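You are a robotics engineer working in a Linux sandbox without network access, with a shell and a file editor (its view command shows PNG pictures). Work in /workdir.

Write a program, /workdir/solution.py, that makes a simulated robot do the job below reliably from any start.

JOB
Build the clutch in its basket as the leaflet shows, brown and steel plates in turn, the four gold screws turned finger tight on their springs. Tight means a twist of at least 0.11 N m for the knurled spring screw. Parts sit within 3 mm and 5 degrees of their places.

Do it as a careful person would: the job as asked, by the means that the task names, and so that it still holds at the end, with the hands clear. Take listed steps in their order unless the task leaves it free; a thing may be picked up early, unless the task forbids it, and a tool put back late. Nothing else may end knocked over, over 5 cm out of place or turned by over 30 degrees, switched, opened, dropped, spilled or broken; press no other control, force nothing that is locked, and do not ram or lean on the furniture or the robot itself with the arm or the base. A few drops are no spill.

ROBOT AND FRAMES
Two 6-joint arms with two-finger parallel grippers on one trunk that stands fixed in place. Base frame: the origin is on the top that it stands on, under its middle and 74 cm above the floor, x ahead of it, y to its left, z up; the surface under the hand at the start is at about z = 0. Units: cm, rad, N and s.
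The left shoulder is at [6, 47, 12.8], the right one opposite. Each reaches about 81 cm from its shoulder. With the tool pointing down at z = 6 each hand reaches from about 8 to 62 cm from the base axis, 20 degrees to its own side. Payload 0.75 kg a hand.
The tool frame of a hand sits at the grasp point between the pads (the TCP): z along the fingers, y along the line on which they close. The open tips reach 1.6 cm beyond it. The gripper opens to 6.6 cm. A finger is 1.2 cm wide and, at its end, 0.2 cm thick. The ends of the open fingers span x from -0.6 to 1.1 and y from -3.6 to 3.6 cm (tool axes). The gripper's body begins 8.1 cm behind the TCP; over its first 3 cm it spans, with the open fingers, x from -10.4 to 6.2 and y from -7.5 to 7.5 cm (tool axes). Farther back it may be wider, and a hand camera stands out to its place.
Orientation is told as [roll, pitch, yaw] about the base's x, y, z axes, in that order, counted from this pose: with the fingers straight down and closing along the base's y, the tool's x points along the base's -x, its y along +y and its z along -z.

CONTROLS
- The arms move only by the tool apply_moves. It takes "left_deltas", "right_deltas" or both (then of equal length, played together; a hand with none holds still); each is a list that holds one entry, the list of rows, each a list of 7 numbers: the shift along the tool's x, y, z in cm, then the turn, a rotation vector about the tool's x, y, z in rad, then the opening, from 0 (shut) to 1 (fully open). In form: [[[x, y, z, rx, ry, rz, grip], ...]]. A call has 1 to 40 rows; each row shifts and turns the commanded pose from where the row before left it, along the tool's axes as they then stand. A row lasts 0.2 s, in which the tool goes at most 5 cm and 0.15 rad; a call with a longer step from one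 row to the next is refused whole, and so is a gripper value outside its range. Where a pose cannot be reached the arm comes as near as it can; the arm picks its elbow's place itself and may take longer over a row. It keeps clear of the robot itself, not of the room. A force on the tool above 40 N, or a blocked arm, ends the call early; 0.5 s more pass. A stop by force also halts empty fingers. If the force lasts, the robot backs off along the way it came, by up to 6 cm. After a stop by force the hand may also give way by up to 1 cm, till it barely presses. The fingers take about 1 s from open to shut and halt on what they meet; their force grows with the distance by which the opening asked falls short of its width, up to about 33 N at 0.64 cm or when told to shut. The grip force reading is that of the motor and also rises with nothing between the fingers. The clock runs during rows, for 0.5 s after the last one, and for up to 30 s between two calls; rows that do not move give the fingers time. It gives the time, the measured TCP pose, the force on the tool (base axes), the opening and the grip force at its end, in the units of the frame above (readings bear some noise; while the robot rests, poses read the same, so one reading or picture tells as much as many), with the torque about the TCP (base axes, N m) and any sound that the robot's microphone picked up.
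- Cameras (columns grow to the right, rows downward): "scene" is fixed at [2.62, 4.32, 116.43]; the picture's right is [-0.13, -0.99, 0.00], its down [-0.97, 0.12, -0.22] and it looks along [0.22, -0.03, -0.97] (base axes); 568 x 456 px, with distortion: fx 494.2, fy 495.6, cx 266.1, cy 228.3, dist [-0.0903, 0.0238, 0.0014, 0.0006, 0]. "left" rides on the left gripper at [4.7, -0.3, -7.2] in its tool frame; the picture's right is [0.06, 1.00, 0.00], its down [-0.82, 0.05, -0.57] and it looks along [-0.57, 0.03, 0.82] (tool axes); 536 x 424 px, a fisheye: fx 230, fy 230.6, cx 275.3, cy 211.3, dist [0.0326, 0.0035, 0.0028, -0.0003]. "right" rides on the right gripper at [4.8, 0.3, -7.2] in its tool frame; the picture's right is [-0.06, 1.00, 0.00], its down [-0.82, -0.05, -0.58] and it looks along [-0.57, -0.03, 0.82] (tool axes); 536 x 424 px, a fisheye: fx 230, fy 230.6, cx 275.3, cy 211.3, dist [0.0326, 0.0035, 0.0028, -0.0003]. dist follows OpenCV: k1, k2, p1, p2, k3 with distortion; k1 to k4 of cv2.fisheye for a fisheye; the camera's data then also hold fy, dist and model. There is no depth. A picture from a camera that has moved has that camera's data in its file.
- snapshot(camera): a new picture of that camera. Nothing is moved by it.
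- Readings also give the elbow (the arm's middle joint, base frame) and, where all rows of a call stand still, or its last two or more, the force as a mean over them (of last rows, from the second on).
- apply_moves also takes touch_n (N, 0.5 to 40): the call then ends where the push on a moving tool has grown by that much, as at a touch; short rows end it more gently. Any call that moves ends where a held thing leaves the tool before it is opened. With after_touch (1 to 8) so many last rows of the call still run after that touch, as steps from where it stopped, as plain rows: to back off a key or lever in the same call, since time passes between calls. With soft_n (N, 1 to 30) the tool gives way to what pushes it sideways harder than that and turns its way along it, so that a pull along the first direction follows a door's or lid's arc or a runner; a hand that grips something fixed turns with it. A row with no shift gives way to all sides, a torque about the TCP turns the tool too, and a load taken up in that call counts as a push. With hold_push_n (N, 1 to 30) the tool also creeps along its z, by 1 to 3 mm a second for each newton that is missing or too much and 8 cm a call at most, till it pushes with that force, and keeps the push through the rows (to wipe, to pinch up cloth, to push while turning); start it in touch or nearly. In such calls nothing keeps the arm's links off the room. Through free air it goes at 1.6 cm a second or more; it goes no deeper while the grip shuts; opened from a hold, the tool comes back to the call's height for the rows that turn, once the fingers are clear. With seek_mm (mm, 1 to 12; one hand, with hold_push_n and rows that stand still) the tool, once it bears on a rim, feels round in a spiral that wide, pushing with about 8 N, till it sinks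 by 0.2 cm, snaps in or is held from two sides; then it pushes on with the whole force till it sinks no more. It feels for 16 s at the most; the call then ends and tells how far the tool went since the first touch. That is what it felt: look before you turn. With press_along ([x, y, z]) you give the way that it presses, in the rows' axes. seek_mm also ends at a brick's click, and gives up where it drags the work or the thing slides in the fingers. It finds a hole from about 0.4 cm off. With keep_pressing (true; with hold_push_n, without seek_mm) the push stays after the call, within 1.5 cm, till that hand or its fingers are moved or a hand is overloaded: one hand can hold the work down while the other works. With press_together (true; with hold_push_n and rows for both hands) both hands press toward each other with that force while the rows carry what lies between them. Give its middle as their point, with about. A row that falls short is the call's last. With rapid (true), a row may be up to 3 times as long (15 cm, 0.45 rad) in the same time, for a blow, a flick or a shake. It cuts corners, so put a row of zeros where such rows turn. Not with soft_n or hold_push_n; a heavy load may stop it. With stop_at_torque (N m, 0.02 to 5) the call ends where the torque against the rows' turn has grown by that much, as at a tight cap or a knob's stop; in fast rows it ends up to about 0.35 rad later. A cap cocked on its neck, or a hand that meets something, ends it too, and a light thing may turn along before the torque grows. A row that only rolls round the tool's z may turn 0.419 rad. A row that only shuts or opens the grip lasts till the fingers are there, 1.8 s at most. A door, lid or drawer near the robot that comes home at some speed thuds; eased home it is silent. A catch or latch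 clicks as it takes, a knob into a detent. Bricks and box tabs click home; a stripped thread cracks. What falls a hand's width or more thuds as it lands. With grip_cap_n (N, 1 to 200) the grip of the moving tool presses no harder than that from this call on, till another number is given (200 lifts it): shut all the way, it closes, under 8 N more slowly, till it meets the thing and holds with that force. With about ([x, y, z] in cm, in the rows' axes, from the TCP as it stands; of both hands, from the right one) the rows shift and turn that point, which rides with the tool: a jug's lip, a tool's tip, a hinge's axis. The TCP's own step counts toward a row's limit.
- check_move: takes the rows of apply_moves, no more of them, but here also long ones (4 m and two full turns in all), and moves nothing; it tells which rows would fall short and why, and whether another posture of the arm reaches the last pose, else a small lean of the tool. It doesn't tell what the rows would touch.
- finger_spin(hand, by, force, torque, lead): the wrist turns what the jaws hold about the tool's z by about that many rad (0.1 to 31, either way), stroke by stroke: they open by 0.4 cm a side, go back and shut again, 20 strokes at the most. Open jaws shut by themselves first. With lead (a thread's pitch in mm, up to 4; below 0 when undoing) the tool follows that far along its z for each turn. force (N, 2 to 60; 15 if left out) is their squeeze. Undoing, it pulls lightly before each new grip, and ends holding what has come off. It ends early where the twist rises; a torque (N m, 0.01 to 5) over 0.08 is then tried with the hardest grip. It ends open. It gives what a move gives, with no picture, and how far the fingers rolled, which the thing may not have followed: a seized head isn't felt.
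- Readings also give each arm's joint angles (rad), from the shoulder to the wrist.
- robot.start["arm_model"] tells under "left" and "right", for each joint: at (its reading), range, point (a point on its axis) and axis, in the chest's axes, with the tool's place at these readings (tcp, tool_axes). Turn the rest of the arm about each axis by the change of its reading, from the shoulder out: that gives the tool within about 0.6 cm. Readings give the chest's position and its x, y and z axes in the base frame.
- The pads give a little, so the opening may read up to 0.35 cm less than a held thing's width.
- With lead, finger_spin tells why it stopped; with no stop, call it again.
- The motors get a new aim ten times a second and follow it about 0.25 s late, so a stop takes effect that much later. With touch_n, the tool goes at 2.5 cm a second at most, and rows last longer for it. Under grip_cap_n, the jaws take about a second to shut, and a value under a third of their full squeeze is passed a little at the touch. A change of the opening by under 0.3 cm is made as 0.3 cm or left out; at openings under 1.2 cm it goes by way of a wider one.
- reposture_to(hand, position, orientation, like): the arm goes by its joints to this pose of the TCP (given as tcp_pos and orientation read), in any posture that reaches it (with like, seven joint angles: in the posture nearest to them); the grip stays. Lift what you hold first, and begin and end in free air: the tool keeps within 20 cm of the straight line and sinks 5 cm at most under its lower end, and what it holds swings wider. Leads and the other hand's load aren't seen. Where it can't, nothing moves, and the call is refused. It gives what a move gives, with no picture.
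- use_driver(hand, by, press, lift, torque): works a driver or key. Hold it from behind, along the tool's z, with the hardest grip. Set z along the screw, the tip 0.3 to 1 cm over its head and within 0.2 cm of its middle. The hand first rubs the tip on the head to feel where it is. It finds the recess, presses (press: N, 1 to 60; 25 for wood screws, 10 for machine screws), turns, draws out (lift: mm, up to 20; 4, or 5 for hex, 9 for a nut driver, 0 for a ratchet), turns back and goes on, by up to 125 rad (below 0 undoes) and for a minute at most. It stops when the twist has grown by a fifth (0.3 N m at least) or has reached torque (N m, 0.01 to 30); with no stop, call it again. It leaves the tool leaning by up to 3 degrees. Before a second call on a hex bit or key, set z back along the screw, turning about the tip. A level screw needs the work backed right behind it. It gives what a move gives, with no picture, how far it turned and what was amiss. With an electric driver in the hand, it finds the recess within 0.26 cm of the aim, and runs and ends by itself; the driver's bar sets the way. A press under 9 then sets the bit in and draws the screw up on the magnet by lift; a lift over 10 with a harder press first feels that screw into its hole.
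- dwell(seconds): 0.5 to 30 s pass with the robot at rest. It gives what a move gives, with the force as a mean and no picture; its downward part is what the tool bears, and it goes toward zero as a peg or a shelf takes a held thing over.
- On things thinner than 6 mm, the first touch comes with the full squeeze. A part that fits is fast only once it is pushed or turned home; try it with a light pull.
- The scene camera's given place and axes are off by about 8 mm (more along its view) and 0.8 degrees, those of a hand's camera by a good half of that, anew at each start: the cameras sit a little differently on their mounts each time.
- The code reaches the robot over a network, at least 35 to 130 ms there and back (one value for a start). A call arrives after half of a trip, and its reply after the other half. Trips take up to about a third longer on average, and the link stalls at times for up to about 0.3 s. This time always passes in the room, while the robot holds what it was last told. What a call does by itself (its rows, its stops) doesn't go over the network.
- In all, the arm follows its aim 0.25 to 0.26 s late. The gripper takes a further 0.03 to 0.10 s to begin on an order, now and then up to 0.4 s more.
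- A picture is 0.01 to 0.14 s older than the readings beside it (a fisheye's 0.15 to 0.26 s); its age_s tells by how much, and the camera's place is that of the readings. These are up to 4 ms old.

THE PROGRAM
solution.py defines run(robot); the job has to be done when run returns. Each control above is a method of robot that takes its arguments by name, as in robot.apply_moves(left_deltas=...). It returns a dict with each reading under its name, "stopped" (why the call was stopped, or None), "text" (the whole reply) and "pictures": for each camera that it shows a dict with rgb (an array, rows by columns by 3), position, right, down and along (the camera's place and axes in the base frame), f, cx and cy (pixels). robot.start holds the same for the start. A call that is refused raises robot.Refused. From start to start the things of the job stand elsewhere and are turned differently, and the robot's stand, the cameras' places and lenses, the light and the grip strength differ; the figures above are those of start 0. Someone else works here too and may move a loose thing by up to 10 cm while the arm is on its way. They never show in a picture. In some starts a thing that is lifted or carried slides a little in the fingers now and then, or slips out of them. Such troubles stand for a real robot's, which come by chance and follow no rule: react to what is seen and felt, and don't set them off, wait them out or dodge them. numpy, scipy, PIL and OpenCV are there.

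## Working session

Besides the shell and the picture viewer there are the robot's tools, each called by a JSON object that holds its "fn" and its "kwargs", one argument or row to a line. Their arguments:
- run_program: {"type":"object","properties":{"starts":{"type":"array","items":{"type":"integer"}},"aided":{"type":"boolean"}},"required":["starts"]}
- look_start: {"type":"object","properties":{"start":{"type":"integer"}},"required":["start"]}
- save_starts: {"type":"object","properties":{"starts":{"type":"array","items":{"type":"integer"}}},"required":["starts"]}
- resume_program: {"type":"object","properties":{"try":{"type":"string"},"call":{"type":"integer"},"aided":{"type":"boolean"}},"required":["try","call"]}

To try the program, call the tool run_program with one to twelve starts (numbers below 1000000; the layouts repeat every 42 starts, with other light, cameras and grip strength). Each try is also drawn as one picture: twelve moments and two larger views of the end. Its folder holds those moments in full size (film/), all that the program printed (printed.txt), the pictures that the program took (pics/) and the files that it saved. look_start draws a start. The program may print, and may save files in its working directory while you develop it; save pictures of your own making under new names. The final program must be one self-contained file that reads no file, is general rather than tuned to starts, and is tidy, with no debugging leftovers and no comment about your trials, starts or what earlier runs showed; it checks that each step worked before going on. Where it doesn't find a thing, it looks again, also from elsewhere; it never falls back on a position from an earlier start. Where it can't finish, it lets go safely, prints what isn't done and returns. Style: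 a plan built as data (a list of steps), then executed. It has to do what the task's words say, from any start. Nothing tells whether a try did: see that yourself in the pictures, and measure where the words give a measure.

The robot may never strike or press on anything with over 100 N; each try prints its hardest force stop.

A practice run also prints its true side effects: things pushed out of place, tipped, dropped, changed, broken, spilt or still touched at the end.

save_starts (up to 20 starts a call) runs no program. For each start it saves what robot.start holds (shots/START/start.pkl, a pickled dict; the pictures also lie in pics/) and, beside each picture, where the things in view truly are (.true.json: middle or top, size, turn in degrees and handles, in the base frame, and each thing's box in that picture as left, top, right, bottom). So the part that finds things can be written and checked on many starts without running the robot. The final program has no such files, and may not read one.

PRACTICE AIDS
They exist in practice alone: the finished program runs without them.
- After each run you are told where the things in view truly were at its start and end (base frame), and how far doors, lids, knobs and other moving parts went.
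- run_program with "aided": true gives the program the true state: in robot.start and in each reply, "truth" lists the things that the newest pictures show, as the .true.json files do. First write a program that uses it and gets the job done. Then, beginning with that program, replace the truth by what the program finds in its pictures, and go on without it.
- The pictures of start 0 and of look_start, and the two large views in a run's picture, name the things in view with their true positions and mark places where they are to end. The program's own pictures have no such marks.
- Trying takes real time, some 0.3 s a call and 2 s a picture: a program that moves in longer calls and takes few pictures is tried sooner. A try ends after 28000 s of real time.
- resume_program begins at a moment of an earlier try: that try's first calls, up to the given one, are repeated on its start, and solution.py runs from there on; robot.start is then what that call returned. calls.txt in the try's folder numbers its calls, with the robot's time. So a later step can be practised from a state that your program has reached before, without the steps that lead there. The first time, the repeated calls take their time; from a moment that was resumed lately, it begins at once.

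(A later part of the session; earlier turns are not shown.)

```bash
cd /workdir; cat src/60_planning.py src/80_building.py src/90_plan.py
```

```text
# ---------------------------------------------------------------- choosing grips and routes

APPROACH, LET_GO, HOVER, OVER_ALL = 3.5, 0.7, 0.5, 11.2
STROKE, LAST_STROKE, THREAD, AROUND_HEAD, BEARING_TWIST = 5.2, 1.6, 0.1, 3.0, 0.035


@dataclass(eq=False)
class LookOver:
    """Calibrate the arms and find what is on the table."""
    name: str


@dataclass(eq=False)
class Insert:
    """Put a part in.

    seat is its origin's place in the clutch, entry the height at which it meets its guide, releases the heights to let go at.
    play is how well it must be lined up, slant how far the hand may lean; slack and cant say how high and aslant it may be let go.
    """
    name: str
    part: Part
    seat: tuple
    entry: float
    releases: tuple
    play: float
    slant: float = 0.95
    slack: float = 0.3
    cant: float = 0.12

    def at(self, z):
        return shift(*self.seat[:2], z)

    @property
    def over(self):
        return OVER_ALL - self.part.lowest(np.eye(4))


@dataclass(eq=False)
class Tighten:
    """Turn the screw on a post down to a height, until it takes more than a twist."""
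    name: str
    post: tuple
    tight: float
    twist: float

    def at(self, z):
        return shift(*self.post, z)


@dataclass
class Take:
    arm: Arm
    grip: Grip
    pose: np.ndarray
    opening: float


def cheapest(options, surcharge, most=np.inf):
    """Of (cost, choice) pairs, the best once surcharge(choice), a costly (cost, result), is added."""
    best = (np.inf, None)
    for count, (cost, choice) in enumerate(sorted(options, key=lambda option: option[0])):
        if cost + 0.25 >= best[0] or count >= most:
            break
        more, result = surcharge(choice)
        if cost + more < best[0]:
            best = (cost + more, result)
    return best


def slope(tool):
    return np.pi - lean(tool)


def backed(tool, by):
    return tool @ shift(0, 0, -by)


class Planner(Lookout):
    """Each method gives the cost of the best way and that way; the cost is infinite where there is none."""

    def crowding(self, arm, tool, opening, on_table=False, wanted=0.6):
        """What it costs that the hand comes near to things; on_table lets the fingers touch the table."""
        angles = arm.solve(tool)
        if angles is None:
            return np.inf
        balls = (fingers(opening) + HAND_BODY).moved(tool) + Balls.at(arm.linkage.forearm(angles), 5.5).moved(arm.foot)
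        gaps = self.world.gaps(balls, floor=-wanted * on_table * (balls.radii == 0)).min(1)
        return np.inf if gaps.min() < wanted / 15 else 3 * np.sum(ramp(gaps, wanted, 0) ** 2)

    def awkwardness(self, arm, tool, steepest=1.0):
        return arm.strain(tool) + 2 * slope(tool) ** 2 + self.noise() if slope(tool) < steepest else np.inf

    def releasing(self, arm, step, grip_pose, width):
        """The height at which to let the part go."""
        return cheapest([(0.7 * k, z) for k, z in enumerate(step.releases)],
                        lambda z: (self.crowding(arm, self.world.clutch.pose @ step.at(z) @ grip_pose, width + LET_GO), z))

    def placing(self, arm, step, grip_pose, width):
        """The turn of the part in its seat."""
        def tool(turn, z):
            return self.world.clutch.pose @ step.at(z) @ turn @ grip_pose

        def surcharge(turn):
            way_down = arm.strain(tool(turn, step.over)) / 3 + self.crowding(arm, tool(turn, step.entry + 1.5), width)
            return way_down + (way_down < np.inf and self.releasing(arm, step, turn @ grip_pose, width)[0]), turn

        return cheapest([(self.awkwardness(arm, tool(turn, step.entry), step.slant), turn) for turn in step.part.symmetries], surcharge)

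    def taking(self, thing, onward, most=np.inf):
        """How to pick a thing up; onward(arm, grip) is the cost of what is to follow, which is asked at most so often."""
        onward = cache(onward)

        def surcharge(take):
            tool = thing.pose @ take.pose

            def nearness(opening):
                costs = (self.crowding(take.arm, backed(tool, back), opening, take.grip.on_table) / (1 + back) for back in (0, 1.2, APPROACH))
                return sum(costs), replace(take, opening=opening)

            if take.grip.on_table and carry(tool, TIP)[2] > 0.25 or onward.cache_info().misses >= most:
                return np.inf, None
            cost, best = cheapest([(cost, take.grip.width + gap) for cost, gap in ((0, 1.6), (0.8, 1.0), (3, 0.6))], nearness)
            return (cost + onward(take.arm, take.grip) if best else cost), best

        arms = [arm for arm in self.arms if arm.range_to(thing.core) < 80]
        takes = [Take(arm, grip, turn @ grip.pose, 0) for arm in arms for grip in thing.shape.grips for turn in thing.shape.symmetries]
        with self.world.without(thing):
            return cheapest([(take.grip.cost + self.awkwardness(take.arm, thing.pose @ take.pose), take) for take in takes], surcharge)

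    def final_grips(self, arm, step):
        """The best grips with which an arm can put the part in."""
        grips = sorted((grip for grip in step.part.grips if grip.upper), key=lambda grip: grip.cost)
        costs = ((grip.cost + self.placing(arm, step, grip.pose, grip.width)[0], grip) for grip in grips)
        return sorted(islice((entry for entry in costs if entry[0] < np.inf), 5), key=lambda entry: entry[0])[:2]

    def meeting(self, giver, grip_pose, width, final_grips):
        """Where the giver is to hold out the part, and how the other arm takes it."""
        taker, holding = self.other(giver), (fingers(width + 1) + HAND_BODY).moved(grip_pose)
        takes = []
        for (cost, grip), turn in product(final_grips, np.arange(8) * np.pi / 4):
            pose = yawed(turn + np.arctan2(-grip_pose[0, 1], grip_pose[1, 1])) @ grip.pose
            hand = fingers(grip.width + 1.8) + HAND_BODY
            gap = min(np.min(holding.distance(hand.moved(backed(pose, back)).centres) - hand.radii) for back in (0, 2))
            if gap > 0.3:
                takes.append((cost + 2 * ramp(gap, 1.0, 0.3), Take(taker, grip, pose, grip.width + 1.8)))

        def room(arm, tool, opening):
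            return self.crowding(arm, tool, opening, wanted=6) + self.crowding(arm, backed(tool, 6), opening, wanted=6)

        def surcharge(pose):
            cost, take = cheapest([(cost + taker.strain(pose @ take.pose), take) for cost, take in takes],
                                  lambda take: (room(taker, pose @ take.pose, take.opening), take), 3)
            return cost + room(giver, pose @ grip_pose, width) if take else cost, (pose, take)

        toward = np.sign(taker.shoulder[1]) * np.pi / 2
        turns = [rot((toward + turn) * Z) @ rot((np.pi / 2 - rise) * Y) @ rot(roll * Z)
                 for turn in both_ways(0.4, 0.8) for rise in (0, 0.5, 1.0) for roll in np.arange(8) * np.pi / 4] if takes else []
        poses = [frame(turn, place) for turn in turns for place in lattice((20, 30, 40), (-10, 0, 10), (17, 24)).reshape(-1, 3)]
        least = min((cost for cost, _ in takes), default=0)
        cost, way = cheapest([(giver.strain(pose @ grip_pose) + 0.06 * pose[2, 3] + (apart(pose, self.world.clutch.pose) < 8) + least + self.noise(), pose)
                              for pose in poses], surcharge, 150)
        return cost - least, way

    def direct(self, step, thing):
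        return self.taking(thing, lambda arm, grip: self.placing(arm, step, grip.pose, grip.width)[0] if grip.upper else np.inf)

    def hand_to_hand(self, step, thing):
        if not isinstance(thing.shape, SmallPart):
            return np.inf, None
        onward = cache(lambda arm: min((cost for cost, _ in self.final_grips(self.other(arm), step)), default=np.inf))
        return self.taking(thing, lambda arm, grip: np.inf if grip.upper else onward(arm))

    def layings(self, arm, part, grip_pose, width):
        """Free places on the table for a held part, the handiest for both arms first."""
        spots = lattice(np.arange(9, 54, 3), np.arange(-42, 43, 3), [0.8]).reshape(-1, 3)
        free = self.world.gaps(Balls.at(spots, part.solids[0].radius + 2))[1:].min(0)
        options = []
        for rank, stance in enumerate(part.stances):
            posture = min((frame(rot(stance * Y)) @ turn for turn in part.symmetries), key=lambda posture: slope(posture @ grip_pose))
            posture = frame(at=-carry(posture, part.core) * [1, 1, 0] - part.lowest(posture) * Z) @ posture
            if slope(posture @ grip_pose) < 0.95:
                options += [(0.15 * max(each.range_to(spot) for each in self.arms) + 3 * rank + ramp(room, 2, 0) + self.noise(), spot, posture)
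                            for spot, room in zip(spots, free) if room > 0]
        used = []
        for _, spot, posture in sorted(options, key=lambda option: option[0])[:150]:
            if all(np.linalg.norm(spot - earlier) > 5 for earlier in used):
                poses = [shift(*spot[:2], 0) @ yawed(turn) @ posture for turn in np.arange(12) * np.pi / 6]
                cost, pose = cheapest([(self.awkwardness(arm, pose @ grip_pose), pose) for pose in poses], lambda pose: (
                    sum(self.crowding(arm, backed(shift(0, 0, 0.2) @ pose @ grip_pose, back), width + 1.4, True, 1.5) for back in (0, APPROACH)), pose))
                if cost < 8:
                    used.append(spot)
                    yield pose

    def laying(self, arm, step, grip_pose, width):
        """A place on the table from which the part can go on to its seat."""
        for pose in islice(self.layings(arm, step.part, grip_pose, width), 5):
            thing = Thing(step.part, pose)
            if self.direct(step, thing)[0] < 16 or self.hand_to_hand(step, thing)[0] < 16:
                return pose
        return None

    def by_the_table(self, step, thing):
        return self.taking(thing, lambda arm, grip: np.inf if self.laying(arm, step, grip.pose, grip.width) is None else 0.0, 6)

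    def route(self, step, thing):
        """The cost, the kind of route and how to pick the thing up."""
        best = (np.inf, None, None)
        for kind, toll in ((self.direct, 0), (self.hand_to_hand, 8), (self.by_the_table, 14)):
            if toll + 2 < best[0]:
                cost, take = kind(step, thing)
                best = min(best, (cost + toll, kind, take), key=lambda way: way[0])
        return best
# ---------------------------------------------------------------- working through the steps

class Builder(Tightener):
    MOST_SETBACKS = 12

    def __init__(self, robot, parts):
        super().__init__(robot, parts)
        self.failures = Counter()
        self.mishaps = Trouble, ValueError, robot.Refused

    def fetch(self, step):
        """Pick up a part for the step, or else a part that is in its way."""
        world = self.world
        if not any(thing.shape is step.part for thing in world.loose) and not self.find_again(step.part, world.clutch.pose[:3, 3]):
            raise Trouble(f"no {step.part.name} is to be seen")
        things = [thing for thing in world.loose if thing.shape is step.part]
        on_top = [thing for thing in things if thing.core[2] > 3]
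        thing = min(on_top or things, key=lambda thing: apart(thing.pose, world.clutch.pose) + 30 * len(self.riders(thing)) + 15 * self.failures[thing])
        self.examine(thing)
        for rider in self.riders(thing):
            self.examine(rider)
            if rider in self.riders(thing) and self.failures[rider] < 2:
                take = self.taking(rider, lambda arm, grip: 0.0 if any(True for _ in self.layings(arm, rider.shape, grip.pose, grip.width)) else np.inf)[1]
                if take:
                    self.failures[rider] += 1
                    return self.pick(rider, take)
        self.failures[thing] += 1
        take = self.route(step, thing)[2]
        if take is None:
            raise Trouble(f"the {step.part.name} cannot be gripped where it lies")
        self.pick(thing, take)

    def pass_on(self, arm, step):
        """Bring the part in a hand one stage nearer to its seat."""
        part, grip_pose = arm.load.shape, inverse(arm.held)
        if part is step.part:
            cost, turn = self.placing(arm, step, grip_pose, arm.opening)
            if cost < 10 + 4 * self.failures[arm.load] and arm.attempts < 2:
                arm.attempts += 1
                return self.insert(arm, step, turn)
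            if isinstance(part, SmallPart) and grip_pose[2, 2] > -0.5:
                way = self.meeting(arm, grip_pose, arm.opening, self.final_grips(self.other(arm), step))[1]
                if way:
                    return self.hand_over(arm, *way)
            pose = self.laying(arm, step, grip_pose, arm.opening)
            if pose is not None:
                return self.put_down(arm, pose)
        self.put_aside(arm)

    def put_aside(self, arm):
        pose = next(self.layings(arm, arm.load.shape, inverse(arm.held), arm.opening), None)
        if pose is None:
            raise Trouble(f"there is no place for the {arm.load.shape.name}")
        self.put_down(arm, pose)

    def advance(self, step):
        """Do the next thing that the step needs; tells whether it is done."""
        laden = [arm for arm in self.arms if arm.load]
        if isinstance(step, LookOver):
            self.look_over()
        elif isinstance(step, Tighten):
            self.tighten(step)
        elif self.unchecked:
            self.confirm(step)
        elif laden:
            self.pass_on(laden[0], step)
            return False
        else:
            self.fetch(step)
            return False
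        return True

    def recover(self, step):
        """Get the hands into free air, and find again what they have lost; it may have dropped into its seat."""
        for arm in self.arms:
            arm.relax()
            if arm.load and arm.opening < 0.15:
                thing = arm.load
                thing.pose = arm.tool @ arm.held
                if thing.shape is step.part and apart(thing.pose, self.world.clutch.pose @ step.at(0)) < 5:
                    self.unchecked = thing
                else:
                    self.lost.append(thing)
                arm.let_go(2)
            if self.room_at(arm, [arm.angles])[0] < 1.5:
                with suppress(Trouble):
                    self.rise(arm, 4)
        while self.lost:
            thing = self.lost[-1]
            if not self.find_again(thing.shape, thing.core) and isinstance(thing.shape, Plate):
                self.unchecked = thing
            self.lost.pop()

    def carry_out(self, step):
        self.setbacks, troubled = 0, False
        for _ in range(60):
            try:
                if troubled:
                    troubled = False
                    self.recover(step)
                if self.advance(step):
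                    return
            except self.mishaps as trouble:
                self.setbacks, troubled = self.setbacks + 1, True
                print(f"{step.name}: {trouble}")
                if self.setbacks > self.MOST_SETBACKS:
                    break
        raise Trouble(f"gave up on {step.name}")

    def clear_hands(self):
        for arm in self.arms:
            for action in (self.put_aside if arm.load and arm.opening > 0.15 else None, self.park):
                try:
                    if action:
                        action(arm)
                except self.mishaps as trouble:
                    print(f"clearing the {arm.side} hand: {trouble}")
# ---------------------------------------------------------------- the plan

RING_RELEASES = (6.5, 6.9, 7.2)
PLAN = [
    LookOver("looking the table over"),
    Insert("first brown plate", BROWN, (0, 0, 4.7), BASKET_TOP, RING_RELEASES, 0.1),
    Insert("first steel plate", STEEL, (0, 0, 5.0), BASKET_TOP, RING_RELEASES, 0.1),
    Insert("second brown plate", BROWN, (0, 0, 5.2), BASKET_TOP, RING_RELEASES, 0.1),
    Insert("second steel plate", STEEL, (0, 0, 5.5), BASKET_TOP, RING_RELEASES, 0.1),
    Insert("third brown plate", BROWN, (0, 0, 5.7), BASKET_TOP, RING_RELEASES, 0.1),
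    Insert("lifter", LIFTER, (0, 0, 4.6), SHAFT_TOP, (4.9, 5.2), 0.06),
    Insert("pressure plate", PRESSURE_PLATE, (0, 0, 6.0), POST_TOP, (6.3, 7.0, 7.6), 0.07),
    *(Insert(f"spring {k}", SPRING, (*post, 6.85), POST_TOP, (7.3, 7.8), 0.07, slack=0.55, cant=0.22) for k, post in enumerate(POSTS, 1)),
    *(step for k, post in enumerate(POSTS, 1) for step in (
        Insert(f"screw {k}", SCREW, (*post, 9.88), POST_TOP + 1.1, (9.88,), 0.06, slant=0.5, slack=0.18),
        Tighten(f"tightening screw {k}", post, 9.28, 0.11)))]


def run(robot):
    builder = Builder(robot, [step.part for step in PLAN if isinstance(step, Insert)])
    to_do = list(PLAN)
    try:
        while to_do:
            builder.carry_out(to_do[0])
            to_do.pop(0)
    except Trouble as trouble:
        print(f"Stopped: {trouble}. Not done: {', '.join(step.name for step in to_do)}.")
    finally:
        builder.clear_hands()
```

```bash
cd /workdir; cat src/70_skills.py; cat dev/t32.py
```

```text
# ---------------------------------------------------------------- handling the parts

class Handler(Planner):
    """Takes parts up, passes them on and lays them down."""

    def spot(self, arm, thing, pivot, doubt, swings=(0,)):
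        """Bring a thing's pose up to date from the hand that is about to take it; it may have swung about the pivot's y."""
        view, part, others = arm.look(), thing.shape, self.world.besides(thing)
        results = []
        for swing, reaches in product(swings, ((12, 8, 5, 3, 2, 1.5), (4, 3, 2, 1.5))):
            fit = refit(view, Thing(part, swung(pivot, swing) @ thing.pose), others, pivot, doubt, reaches)
            results.append((likeness([view], part, fit, others) - 0.08 * abs(swing), fit.pose))
        score, pose = max(results, key=lambda result: result[0])
        if score < 0.4:
            raise Trouble(f"the {part.name} is not where it was")
        thing.pose = pose

    def grasp(self, thing, take):
        arm, part = take.arm, thing.shape
        goal = shift(0, 0, 0.15 * take.grip.on_table) @ thing.pose @ take.pose
        arm.move(backed(goal, 0.8), 0.15, 2, 1.2)
        arm.move(goal, 0.1, 4, 0.6, height=1)
        if take.grip.on_table:
            arm.press(3)
        arm.shut(part.squeeze)
        if abs(arm.opening + 0.12 - take.grip.width) > 0.2:
            arm.set_opening(take.opening)
            raise Trouble(f"the fingers missed the {part.name}")
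        held = inverse(arm.tool) @ thing.pose
        arm.load, arm.attempts = thing, 0
        arm.held = arm.grasped = shift(0, -carry(held @ take.pose, PAD)[1], 0) @ held

    def check_hold(self, arm, view):
        """Measure how the part sits in the fingers, where it may have slid or swung."""
        part = arm.load.shape
        if arm.opening < 0.15:
            raise Trouble(f"the {part.name} slipped out of the fingers")
        fit = fit_held(view, part, arm.grasped, 1, 1)
        if fit.support < part.clear_support(arm.grasped):
            fit = max(fit, fit_held(view, part, arm.grasped, 4, 8), key=lambda other: other.support - 0.06 * (other is not fit))
        if fit.support < 0.4:
            raise Trouble(f"the {part.name} is not to be seen in the fingers")
        arm.held = inverse(arm.tool) @ fit.pose
        if np.abs(carry(arm.held, part.hull.centres) - carry(arm.grasped, part.hull.centres)).max() > 0.18:
            arm.grasped = arm.held

    def pick(self, thing, take):
        arm = take.arm
        self.use(arm)
        arm.set_opening(take.opening)
        self.travel(arm, backed(thing.pose @ take.pose, APPROACH))
        self.spot(arm, thing, frame(at=thing.core), [0.4, 0.4, 0.12, 0.02, 0.02, 0.05])
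        self.grasp(thing, take)
        self.world.loose.remove(thing)
        self.rise(arm, next((by for by in range(4, 12) if self.world.gaps(Balls.at(thing.rims + by * Z)).min() > 1.5), 4))
        self.check_hold(arm, arm.look())

    def take_from(self, giver, take):
        """Close in on the giver's load and grasp it, unless it has swung so far that the hands must meet anew."""
        thing, taker, pad = giver.load, take.arm, giver.tool @ frame(at=PAD)
        for back, doubt, swings in ((3, 0.3, 0.13 * np.arange(-6, 7)), (1, 0.2, (0,))):
            taker.move(backed(thing.pose @ take.pose, back), 0.2, 2)
            self.spot(taker, thing, pad, [doubt] * 3 + [0.02, 0.05, 0.02], swings)
            swing = difference(giver.tool, thing.pose @ inverse(giver.held))[4]
            if abs(swing) > 0.25:
                giver.held = giver.grasped = swung(frame(at=PAD), swing) @ giver.held
                raise Trouble(f"the {thing.shape.name} has swung in the fingers")
        self.grasp(thing, take)

    def hand_over(self, giver, pose, take):
        thing, taker = giver.load, take.arm
        self.use(giver)
        self.travel(giver, pose @ inverse(giver.held))
        self.check_hold(giver, giver.look())
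        thing.pose = giver.tool @ giver.held
        taker.set_opening(take.opening)
        self.travel(taker, backed(thing.pose @ take.pose, 6))
        try:
            self.take_from(giver, take)
        except Trouble:
            taker.move(backed(taker.tool, 6), 1, 1, 1.5)
            raise
        giver.let_go(1.6)
        giver.move(backed(giver.tool, 6), 1, 1, 1.5)
        self.use(taker)
        self.check_hold(taker, taker.look())

    def put_down(self, arm, pose):
        thing = arm.load
        self.use(arm)
        self.travel(arm, backed(pose @ inverse(arm.held), APPROACH))
        self.check_hold(arm, arm.look())
        for height in (0.9, 0.1):
            arm.move(shift(0, 0, height) @ pose @ inverse(arm.held), 0.1, 3, 0.8, height=1)
        thing.pose = pose
        arm.let_go(1.4)
        self.world.loose.append(thing)
        arm.move(backed(arm.tool, APPROACH), 1, 1, 1.2)

    def riders(self, thing):
        """The small parts that would be knocked if a plate were lifted."""
        sweep = lattice([0], [0], np.arange(0.5, 4, 0.2)).reshape(-1, 1, 3)
        return [other for other in self.world.loose if isinstance(thing.shape, Plate) and isinstance(other.shape, SmallPart)
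                and thing.distance(other.rims - sweep).min() < 0.12]


class Fitter(Handler):
    """Puts the parts into the clutch."""

    def __init__(self, robot, parts):
        super().__init__(robot, parts)
        self.unchecked = None

    def sight_clutch(self, view, *more, least=0.5):
        """The clutch's pose as this camera has it."""
        outline = outline_of(CLUTCH, [*self.world.built, *more])
        fits = [fit_edges([view], outline, self.world.clutch.pose, [0.3] * 3 + [0.01] * 3, reaches) for reaches in ((6, 4, 2, 1.5), (3, 2, 1.5))]
        fit = max(fits, key=lambda fit: fit.support)
        if fit.support < least:
            raise Trouble("the clutch does not show clearly")
        return fit.pose

    def sight_load(self, arm):
        view = arm.look()
        self.check_hold(arm, view)
        return self.sight_clutch(view, Thing(arm.load.shape, arm.tool @ arm.held))

    def lower(self, arm, step):
        """Line the held part up over its guide and lower it; tells whether it has gone in."""
        def go(z, within, tries):
            return arm.move(clutch @ step.at(z) @ inverse(arm.held), within, tries, 0.5, carry(arm.held, step.part.leads), 0.4)

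        def height():
            return (inverse(clutch) @ arm.tool @ arm.held)[2, 3]

        def is_down(z, slack):
            off = difference(clutch @ step.at(z), arm.tool @ arm.held)
            return np.hypot(*off[:2]) < 0.4 and off[2] < slack and np.hypot(*off[3:5]) < step.cant

        for _ in range(7):
            clutch = self.sight_load(arm)
            if is_down(step.releases[0], step.slack / 2):
                return True
            if go(step.entry + HOVER, step.play, 0):
                break
            go(step.entry + HOVER, 0.8 * step.play, 6)
        release = self.releasing(arm, step, inverse(arm.held), arm.opening)[1]
        if release is None:
            raise Trouble(f"the {step.part.name} sits badly in the fingers")
        if not go(max(release, step.entry - 0.45), 0.14, 2) and release < step.entry - 0.45 or step.part is SCREW:
            arm.press(6, seek_mm=3)
        if height() > step.entry - 0.2 > release + 0.2:
            return False
        if height() > release + 0.2 and step.part is not SCREW:
            go(release, 0.08, 2)
        clutch = self.sight_load(arm)
        return is_down(release, step.slack)

    def settled(self, view, step, least):
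        """Where the part has come to rest on its way to the seat, in the clutch's frame; None if it does not show there."""
        clutch = self.sight_clutch(view, Thing(step.part, self.world.clutch.pose @ step.at(step.seat[2])), least=0)
        others = [Thing(CLUTCH, clutch)] + [Thing(thing.shape, clutch @ inverse(self.world.clutch.pose) @ thing.pose) for thing in self.world.built]
        fits = [refit(view, thing, others, frame(at=thing.core), [0.08, 0.08, 0.3, 0.04, 0.04, 0.03], (5, 3, 2, 1.5))
                for thing in (Thing(step.part, clutch @ step.at(z)) for z in np.arange(step.seat[2], step.entry + 0.4, 0.4))]
        best = max(fits, key=lambda fit: fit.support + 0.08 * (fit is fits[0]))
        return inverse(clutch) @ best.pose if best.support > least and face_colour([view], step.part, best.pose, others) > 0.5 else None

    def insert(self, arm, step, turn):
        arm.held, arm.grasped = arm.held @ inverse(turn), arm.grasped @ inverse(turn)
        self.use(arm)
        self.travel(arm, self.world.clutch.pose @ step.at(step.over) @ inverse(arm.held))
        for _ in range(3):
            if self.lower(arm, step):
                break
            arm.relax()
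            self.rise(arm, step.entry + 1.2 - (arm.tool @ arm.held)[2, 3])
        else:
            raise Trouble(f"the {step.part.name} does not go in")
        self.unchecked = arm.load
        arm.let_go(LET_GO)
        self.rise(arm, 5)

    def confirm(self, step):
        """See that the part which was let go has come to rest in its seat."""
        thing, world = self.unchecked, self.world
        thing.pose = world.clutch.pose @ step.at(step.seat[2])
        arm = min(self.arms, key=lambda arm: apart(arm.tool, thing.pose))

        def is_home(rest):
            return rest is not None and rest[2, 3] < step.seat[2] + 0.3 and np.sin(lean(rest)) < 0.09

        arm.set_opening(FULL_OPENING)
        rests = [self.settled(arm.look(), step, 0.74) if apart(arm.tool, thing.pose) < 12 else None]
        if not is_home(rests[0]):
            rests = [self.settled(view, step, 0.58) for view in self.close_views(thing, arm, 3)]
        self.unchecked = None
        if sum(map(is_home, rests)) > len(rests) / 2:
            return world.built.append(thing)
        seen = [rest for rest in rests if rest is not None]
        if not seen or isinstance(step.part, Plate):
            self.lost.append(thing)
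            raise Trouble(f"the {step.part.name} is not in its place")
        thing.pose = world.clutch.pose @ seen[-1]
        world.loose.append(thing)
        raise Trouble(f"the {step.part.name} has not gone home")


class Tightener(Fitter):
    """Turns the screws, stroke by stroke."""

    @staticmethod
    def has_head(arm):
        return abs(arm.opening + 0.15 - 2 * SCREW.head.radius) < 0.12

    def take_head(self, arm, pose):
        """Shut the fingers on the middle of the screw's head, clear of its flange."""
        for attempt in range(4):
            arm.move(shift(0, 0, 0.08 * attempt) @ pose, 0.13, 5, 0.7, height=0.7)
            arm.set_opening(0, grip_cap_n=SCREW.squeeze)
            if self.has_head(arm) and abs(pose[:3, 0] @ (carry(arm.tool, TIP) - carry(pose, TIP))) < 0.22:
                return
            arm.set_opening(AROUND_HEAD)
        raise Trouble("the fingers miss the screw's head")

    def stroke(self, arm, pose, by, **options):
        """Take the head, turn it, let go and turn back; gives the angle made, whether it met resistance, and the twist."""
        self.take_head(arm, pose)
        place, began = carry(pose, TIP), arm.angles[5]
        try:
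            torque = arm.wind(by, place, **options)
            made, resisted = abs(arm.angles[5] - began), arm.resisted
            if not self.has_head(arm):
                raise Trouble("the screw's head slid out of the fingers")
        finally:
            arm.set_opening(AROUND_HEAD)
        friction = arm.wind(-made, place)
        return made, resisted, torque - friction

    def tighten(self, step):
        """Run a screw down its thread till it bears, then turn on with the hardest grip, the fingers slipping at the end."""
        clutch = self.world.clutch.pose
        screw = min((thing for thing in self.world.built if thing.shape is SCREW), key=lambda thing: apart(thing.pose, clutch @ step.at(0)))

        def over_head(azimuth, tips):
            axes = turn_onto(Z, clutch[:3, 2]) @ hand_axes(azimuth)
            return frame(axes, carry(clutch @ step.at(screw.pose[2, 3]), tips * Z)) @ frame(at=-TIP)

        arm = min(self.arms, key=lambda arm: arm.strain(over_head(arm.bearing(screw.core), 2.6)) + self.noise())
        middle = arm.solve(over_head(arm.bearing(screw.core), 2.6))
        if middle is None:
            raise Trouble("no hand reaches the screw")
        azimuth = arm.bearing(screw.core) + arm.linkage.roll_sense * middle[5] + STROKE / 2
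        self.use(arm)
        arm.set_opening(AROUND_HEAD)
        self.travel(arm, over_head(azimuth, 2.6))
        clutch = self.sight_clutch(arm.look())
        arm.move(over_head(azimuth, 1.9), 0.15, 4, 0.7)

        halts = 0
        for _ in range(14):
            made, resisted, _ = self.stroke(arm, over_head(azimuth, 0.55), STROKE, stop_at_torque=BEARING_TWIST)
            screw.pose[2, 3] = max(step.tight, screw.pose[2, 3] - THREAD * made / (2 * np.pi))
            halts = halts + 1 if resisted else 0
            if halts > (0 if screw.pose[2, 3] < step.tight + 0.7 * THREAD else 2):
                break
        twists = []
        while len(twists) < 5 or (np.mean(sorted(twists)[-3:]) < 1.3 * step.twist and len(twists) < 10):
            twists.append(self.stroke(arm, over_head(azimuth, 0.55), LAST_STROKE)[2])
        self.rise(arm, 4)
        if not halts and np.mean(sorted(twists)[-3:]) < step.twist:
            raise Trouble("the screw does not get tight")
        screw.pose[2, 3] = step.tight
from lib import *
import os
OLD=len(sys.argv)>1 and sys.argv[1]=='old'
if OLD:
    def strain(self, pose):
        angles = self.solve(pose,0.4)
        if angles is None: return np.inf
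        _, lift, bend, twist, pitch, roll = angles
        return 12 * np.sum(np.maximum([0.9 - bend, bend - 2.4, 0.7 - pitch, pitch - 1.95, abs(roll) - 2.6, abs(twist) - 2.5, -1.4 - lift], 0) ** 2) + 0.25 * twist ** 2 + 0.04 * roll ** 2
    Arm.strain=strain;Arm.solve.__defaults__=(0.4,)
for name in sys.argv[2:]:
  for f in sorted(glob.glob('/workdir/runs/%s/state*'%name)):
    k=int(f.split('state')[1][:2])+(int(name[:3])<38);st=PLAN[k]
    if not isinstance(st,Insert): continue
    B=load_state(f,None);B.setbacks=0;B.world.forbidden=B.world.forbidden[:1]
    T=[t for t in B.world.loose if t.shape is st.part]
    if not T: continue
    th=min(T,key=lambda t:apart(t.pose,B.world.clutch.pose)+30*len(B.riders(t)));t0=time.time();c,kind,take=B.route(st,th)
    s=''
    if take:
        s='%s pick bend %.2f slope %.2f'%(take.arm.side,take.arm.solve(th.pose@take.pose)[2],slope(th.pose@take.pose))
        arm,g=take.arm,take.grip
        if kind.__name__=='hand_to_hand': arm=B.other(arm);g=B.final_grips(arm,st)[0][1]
        if kind.__name__!='by_the_table':
            pc,turn=B.placing(arm,st,g.pose,g.width);tool=lambda z:B.world.clutch.pose@st.at(z)@turn@g.pose
            s+=' | place %.1f bend %.2f over %.2f slope %.2f'%(pc,arm.solve(tool(st.entry))[2],arm.solve(tool(st.over))[2],slope(tool(0)))
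    print(name[9:],st.name[:14],round(c,1),kind and kind.__name__,s,'%.0fs'%(time.time()-t0))
```

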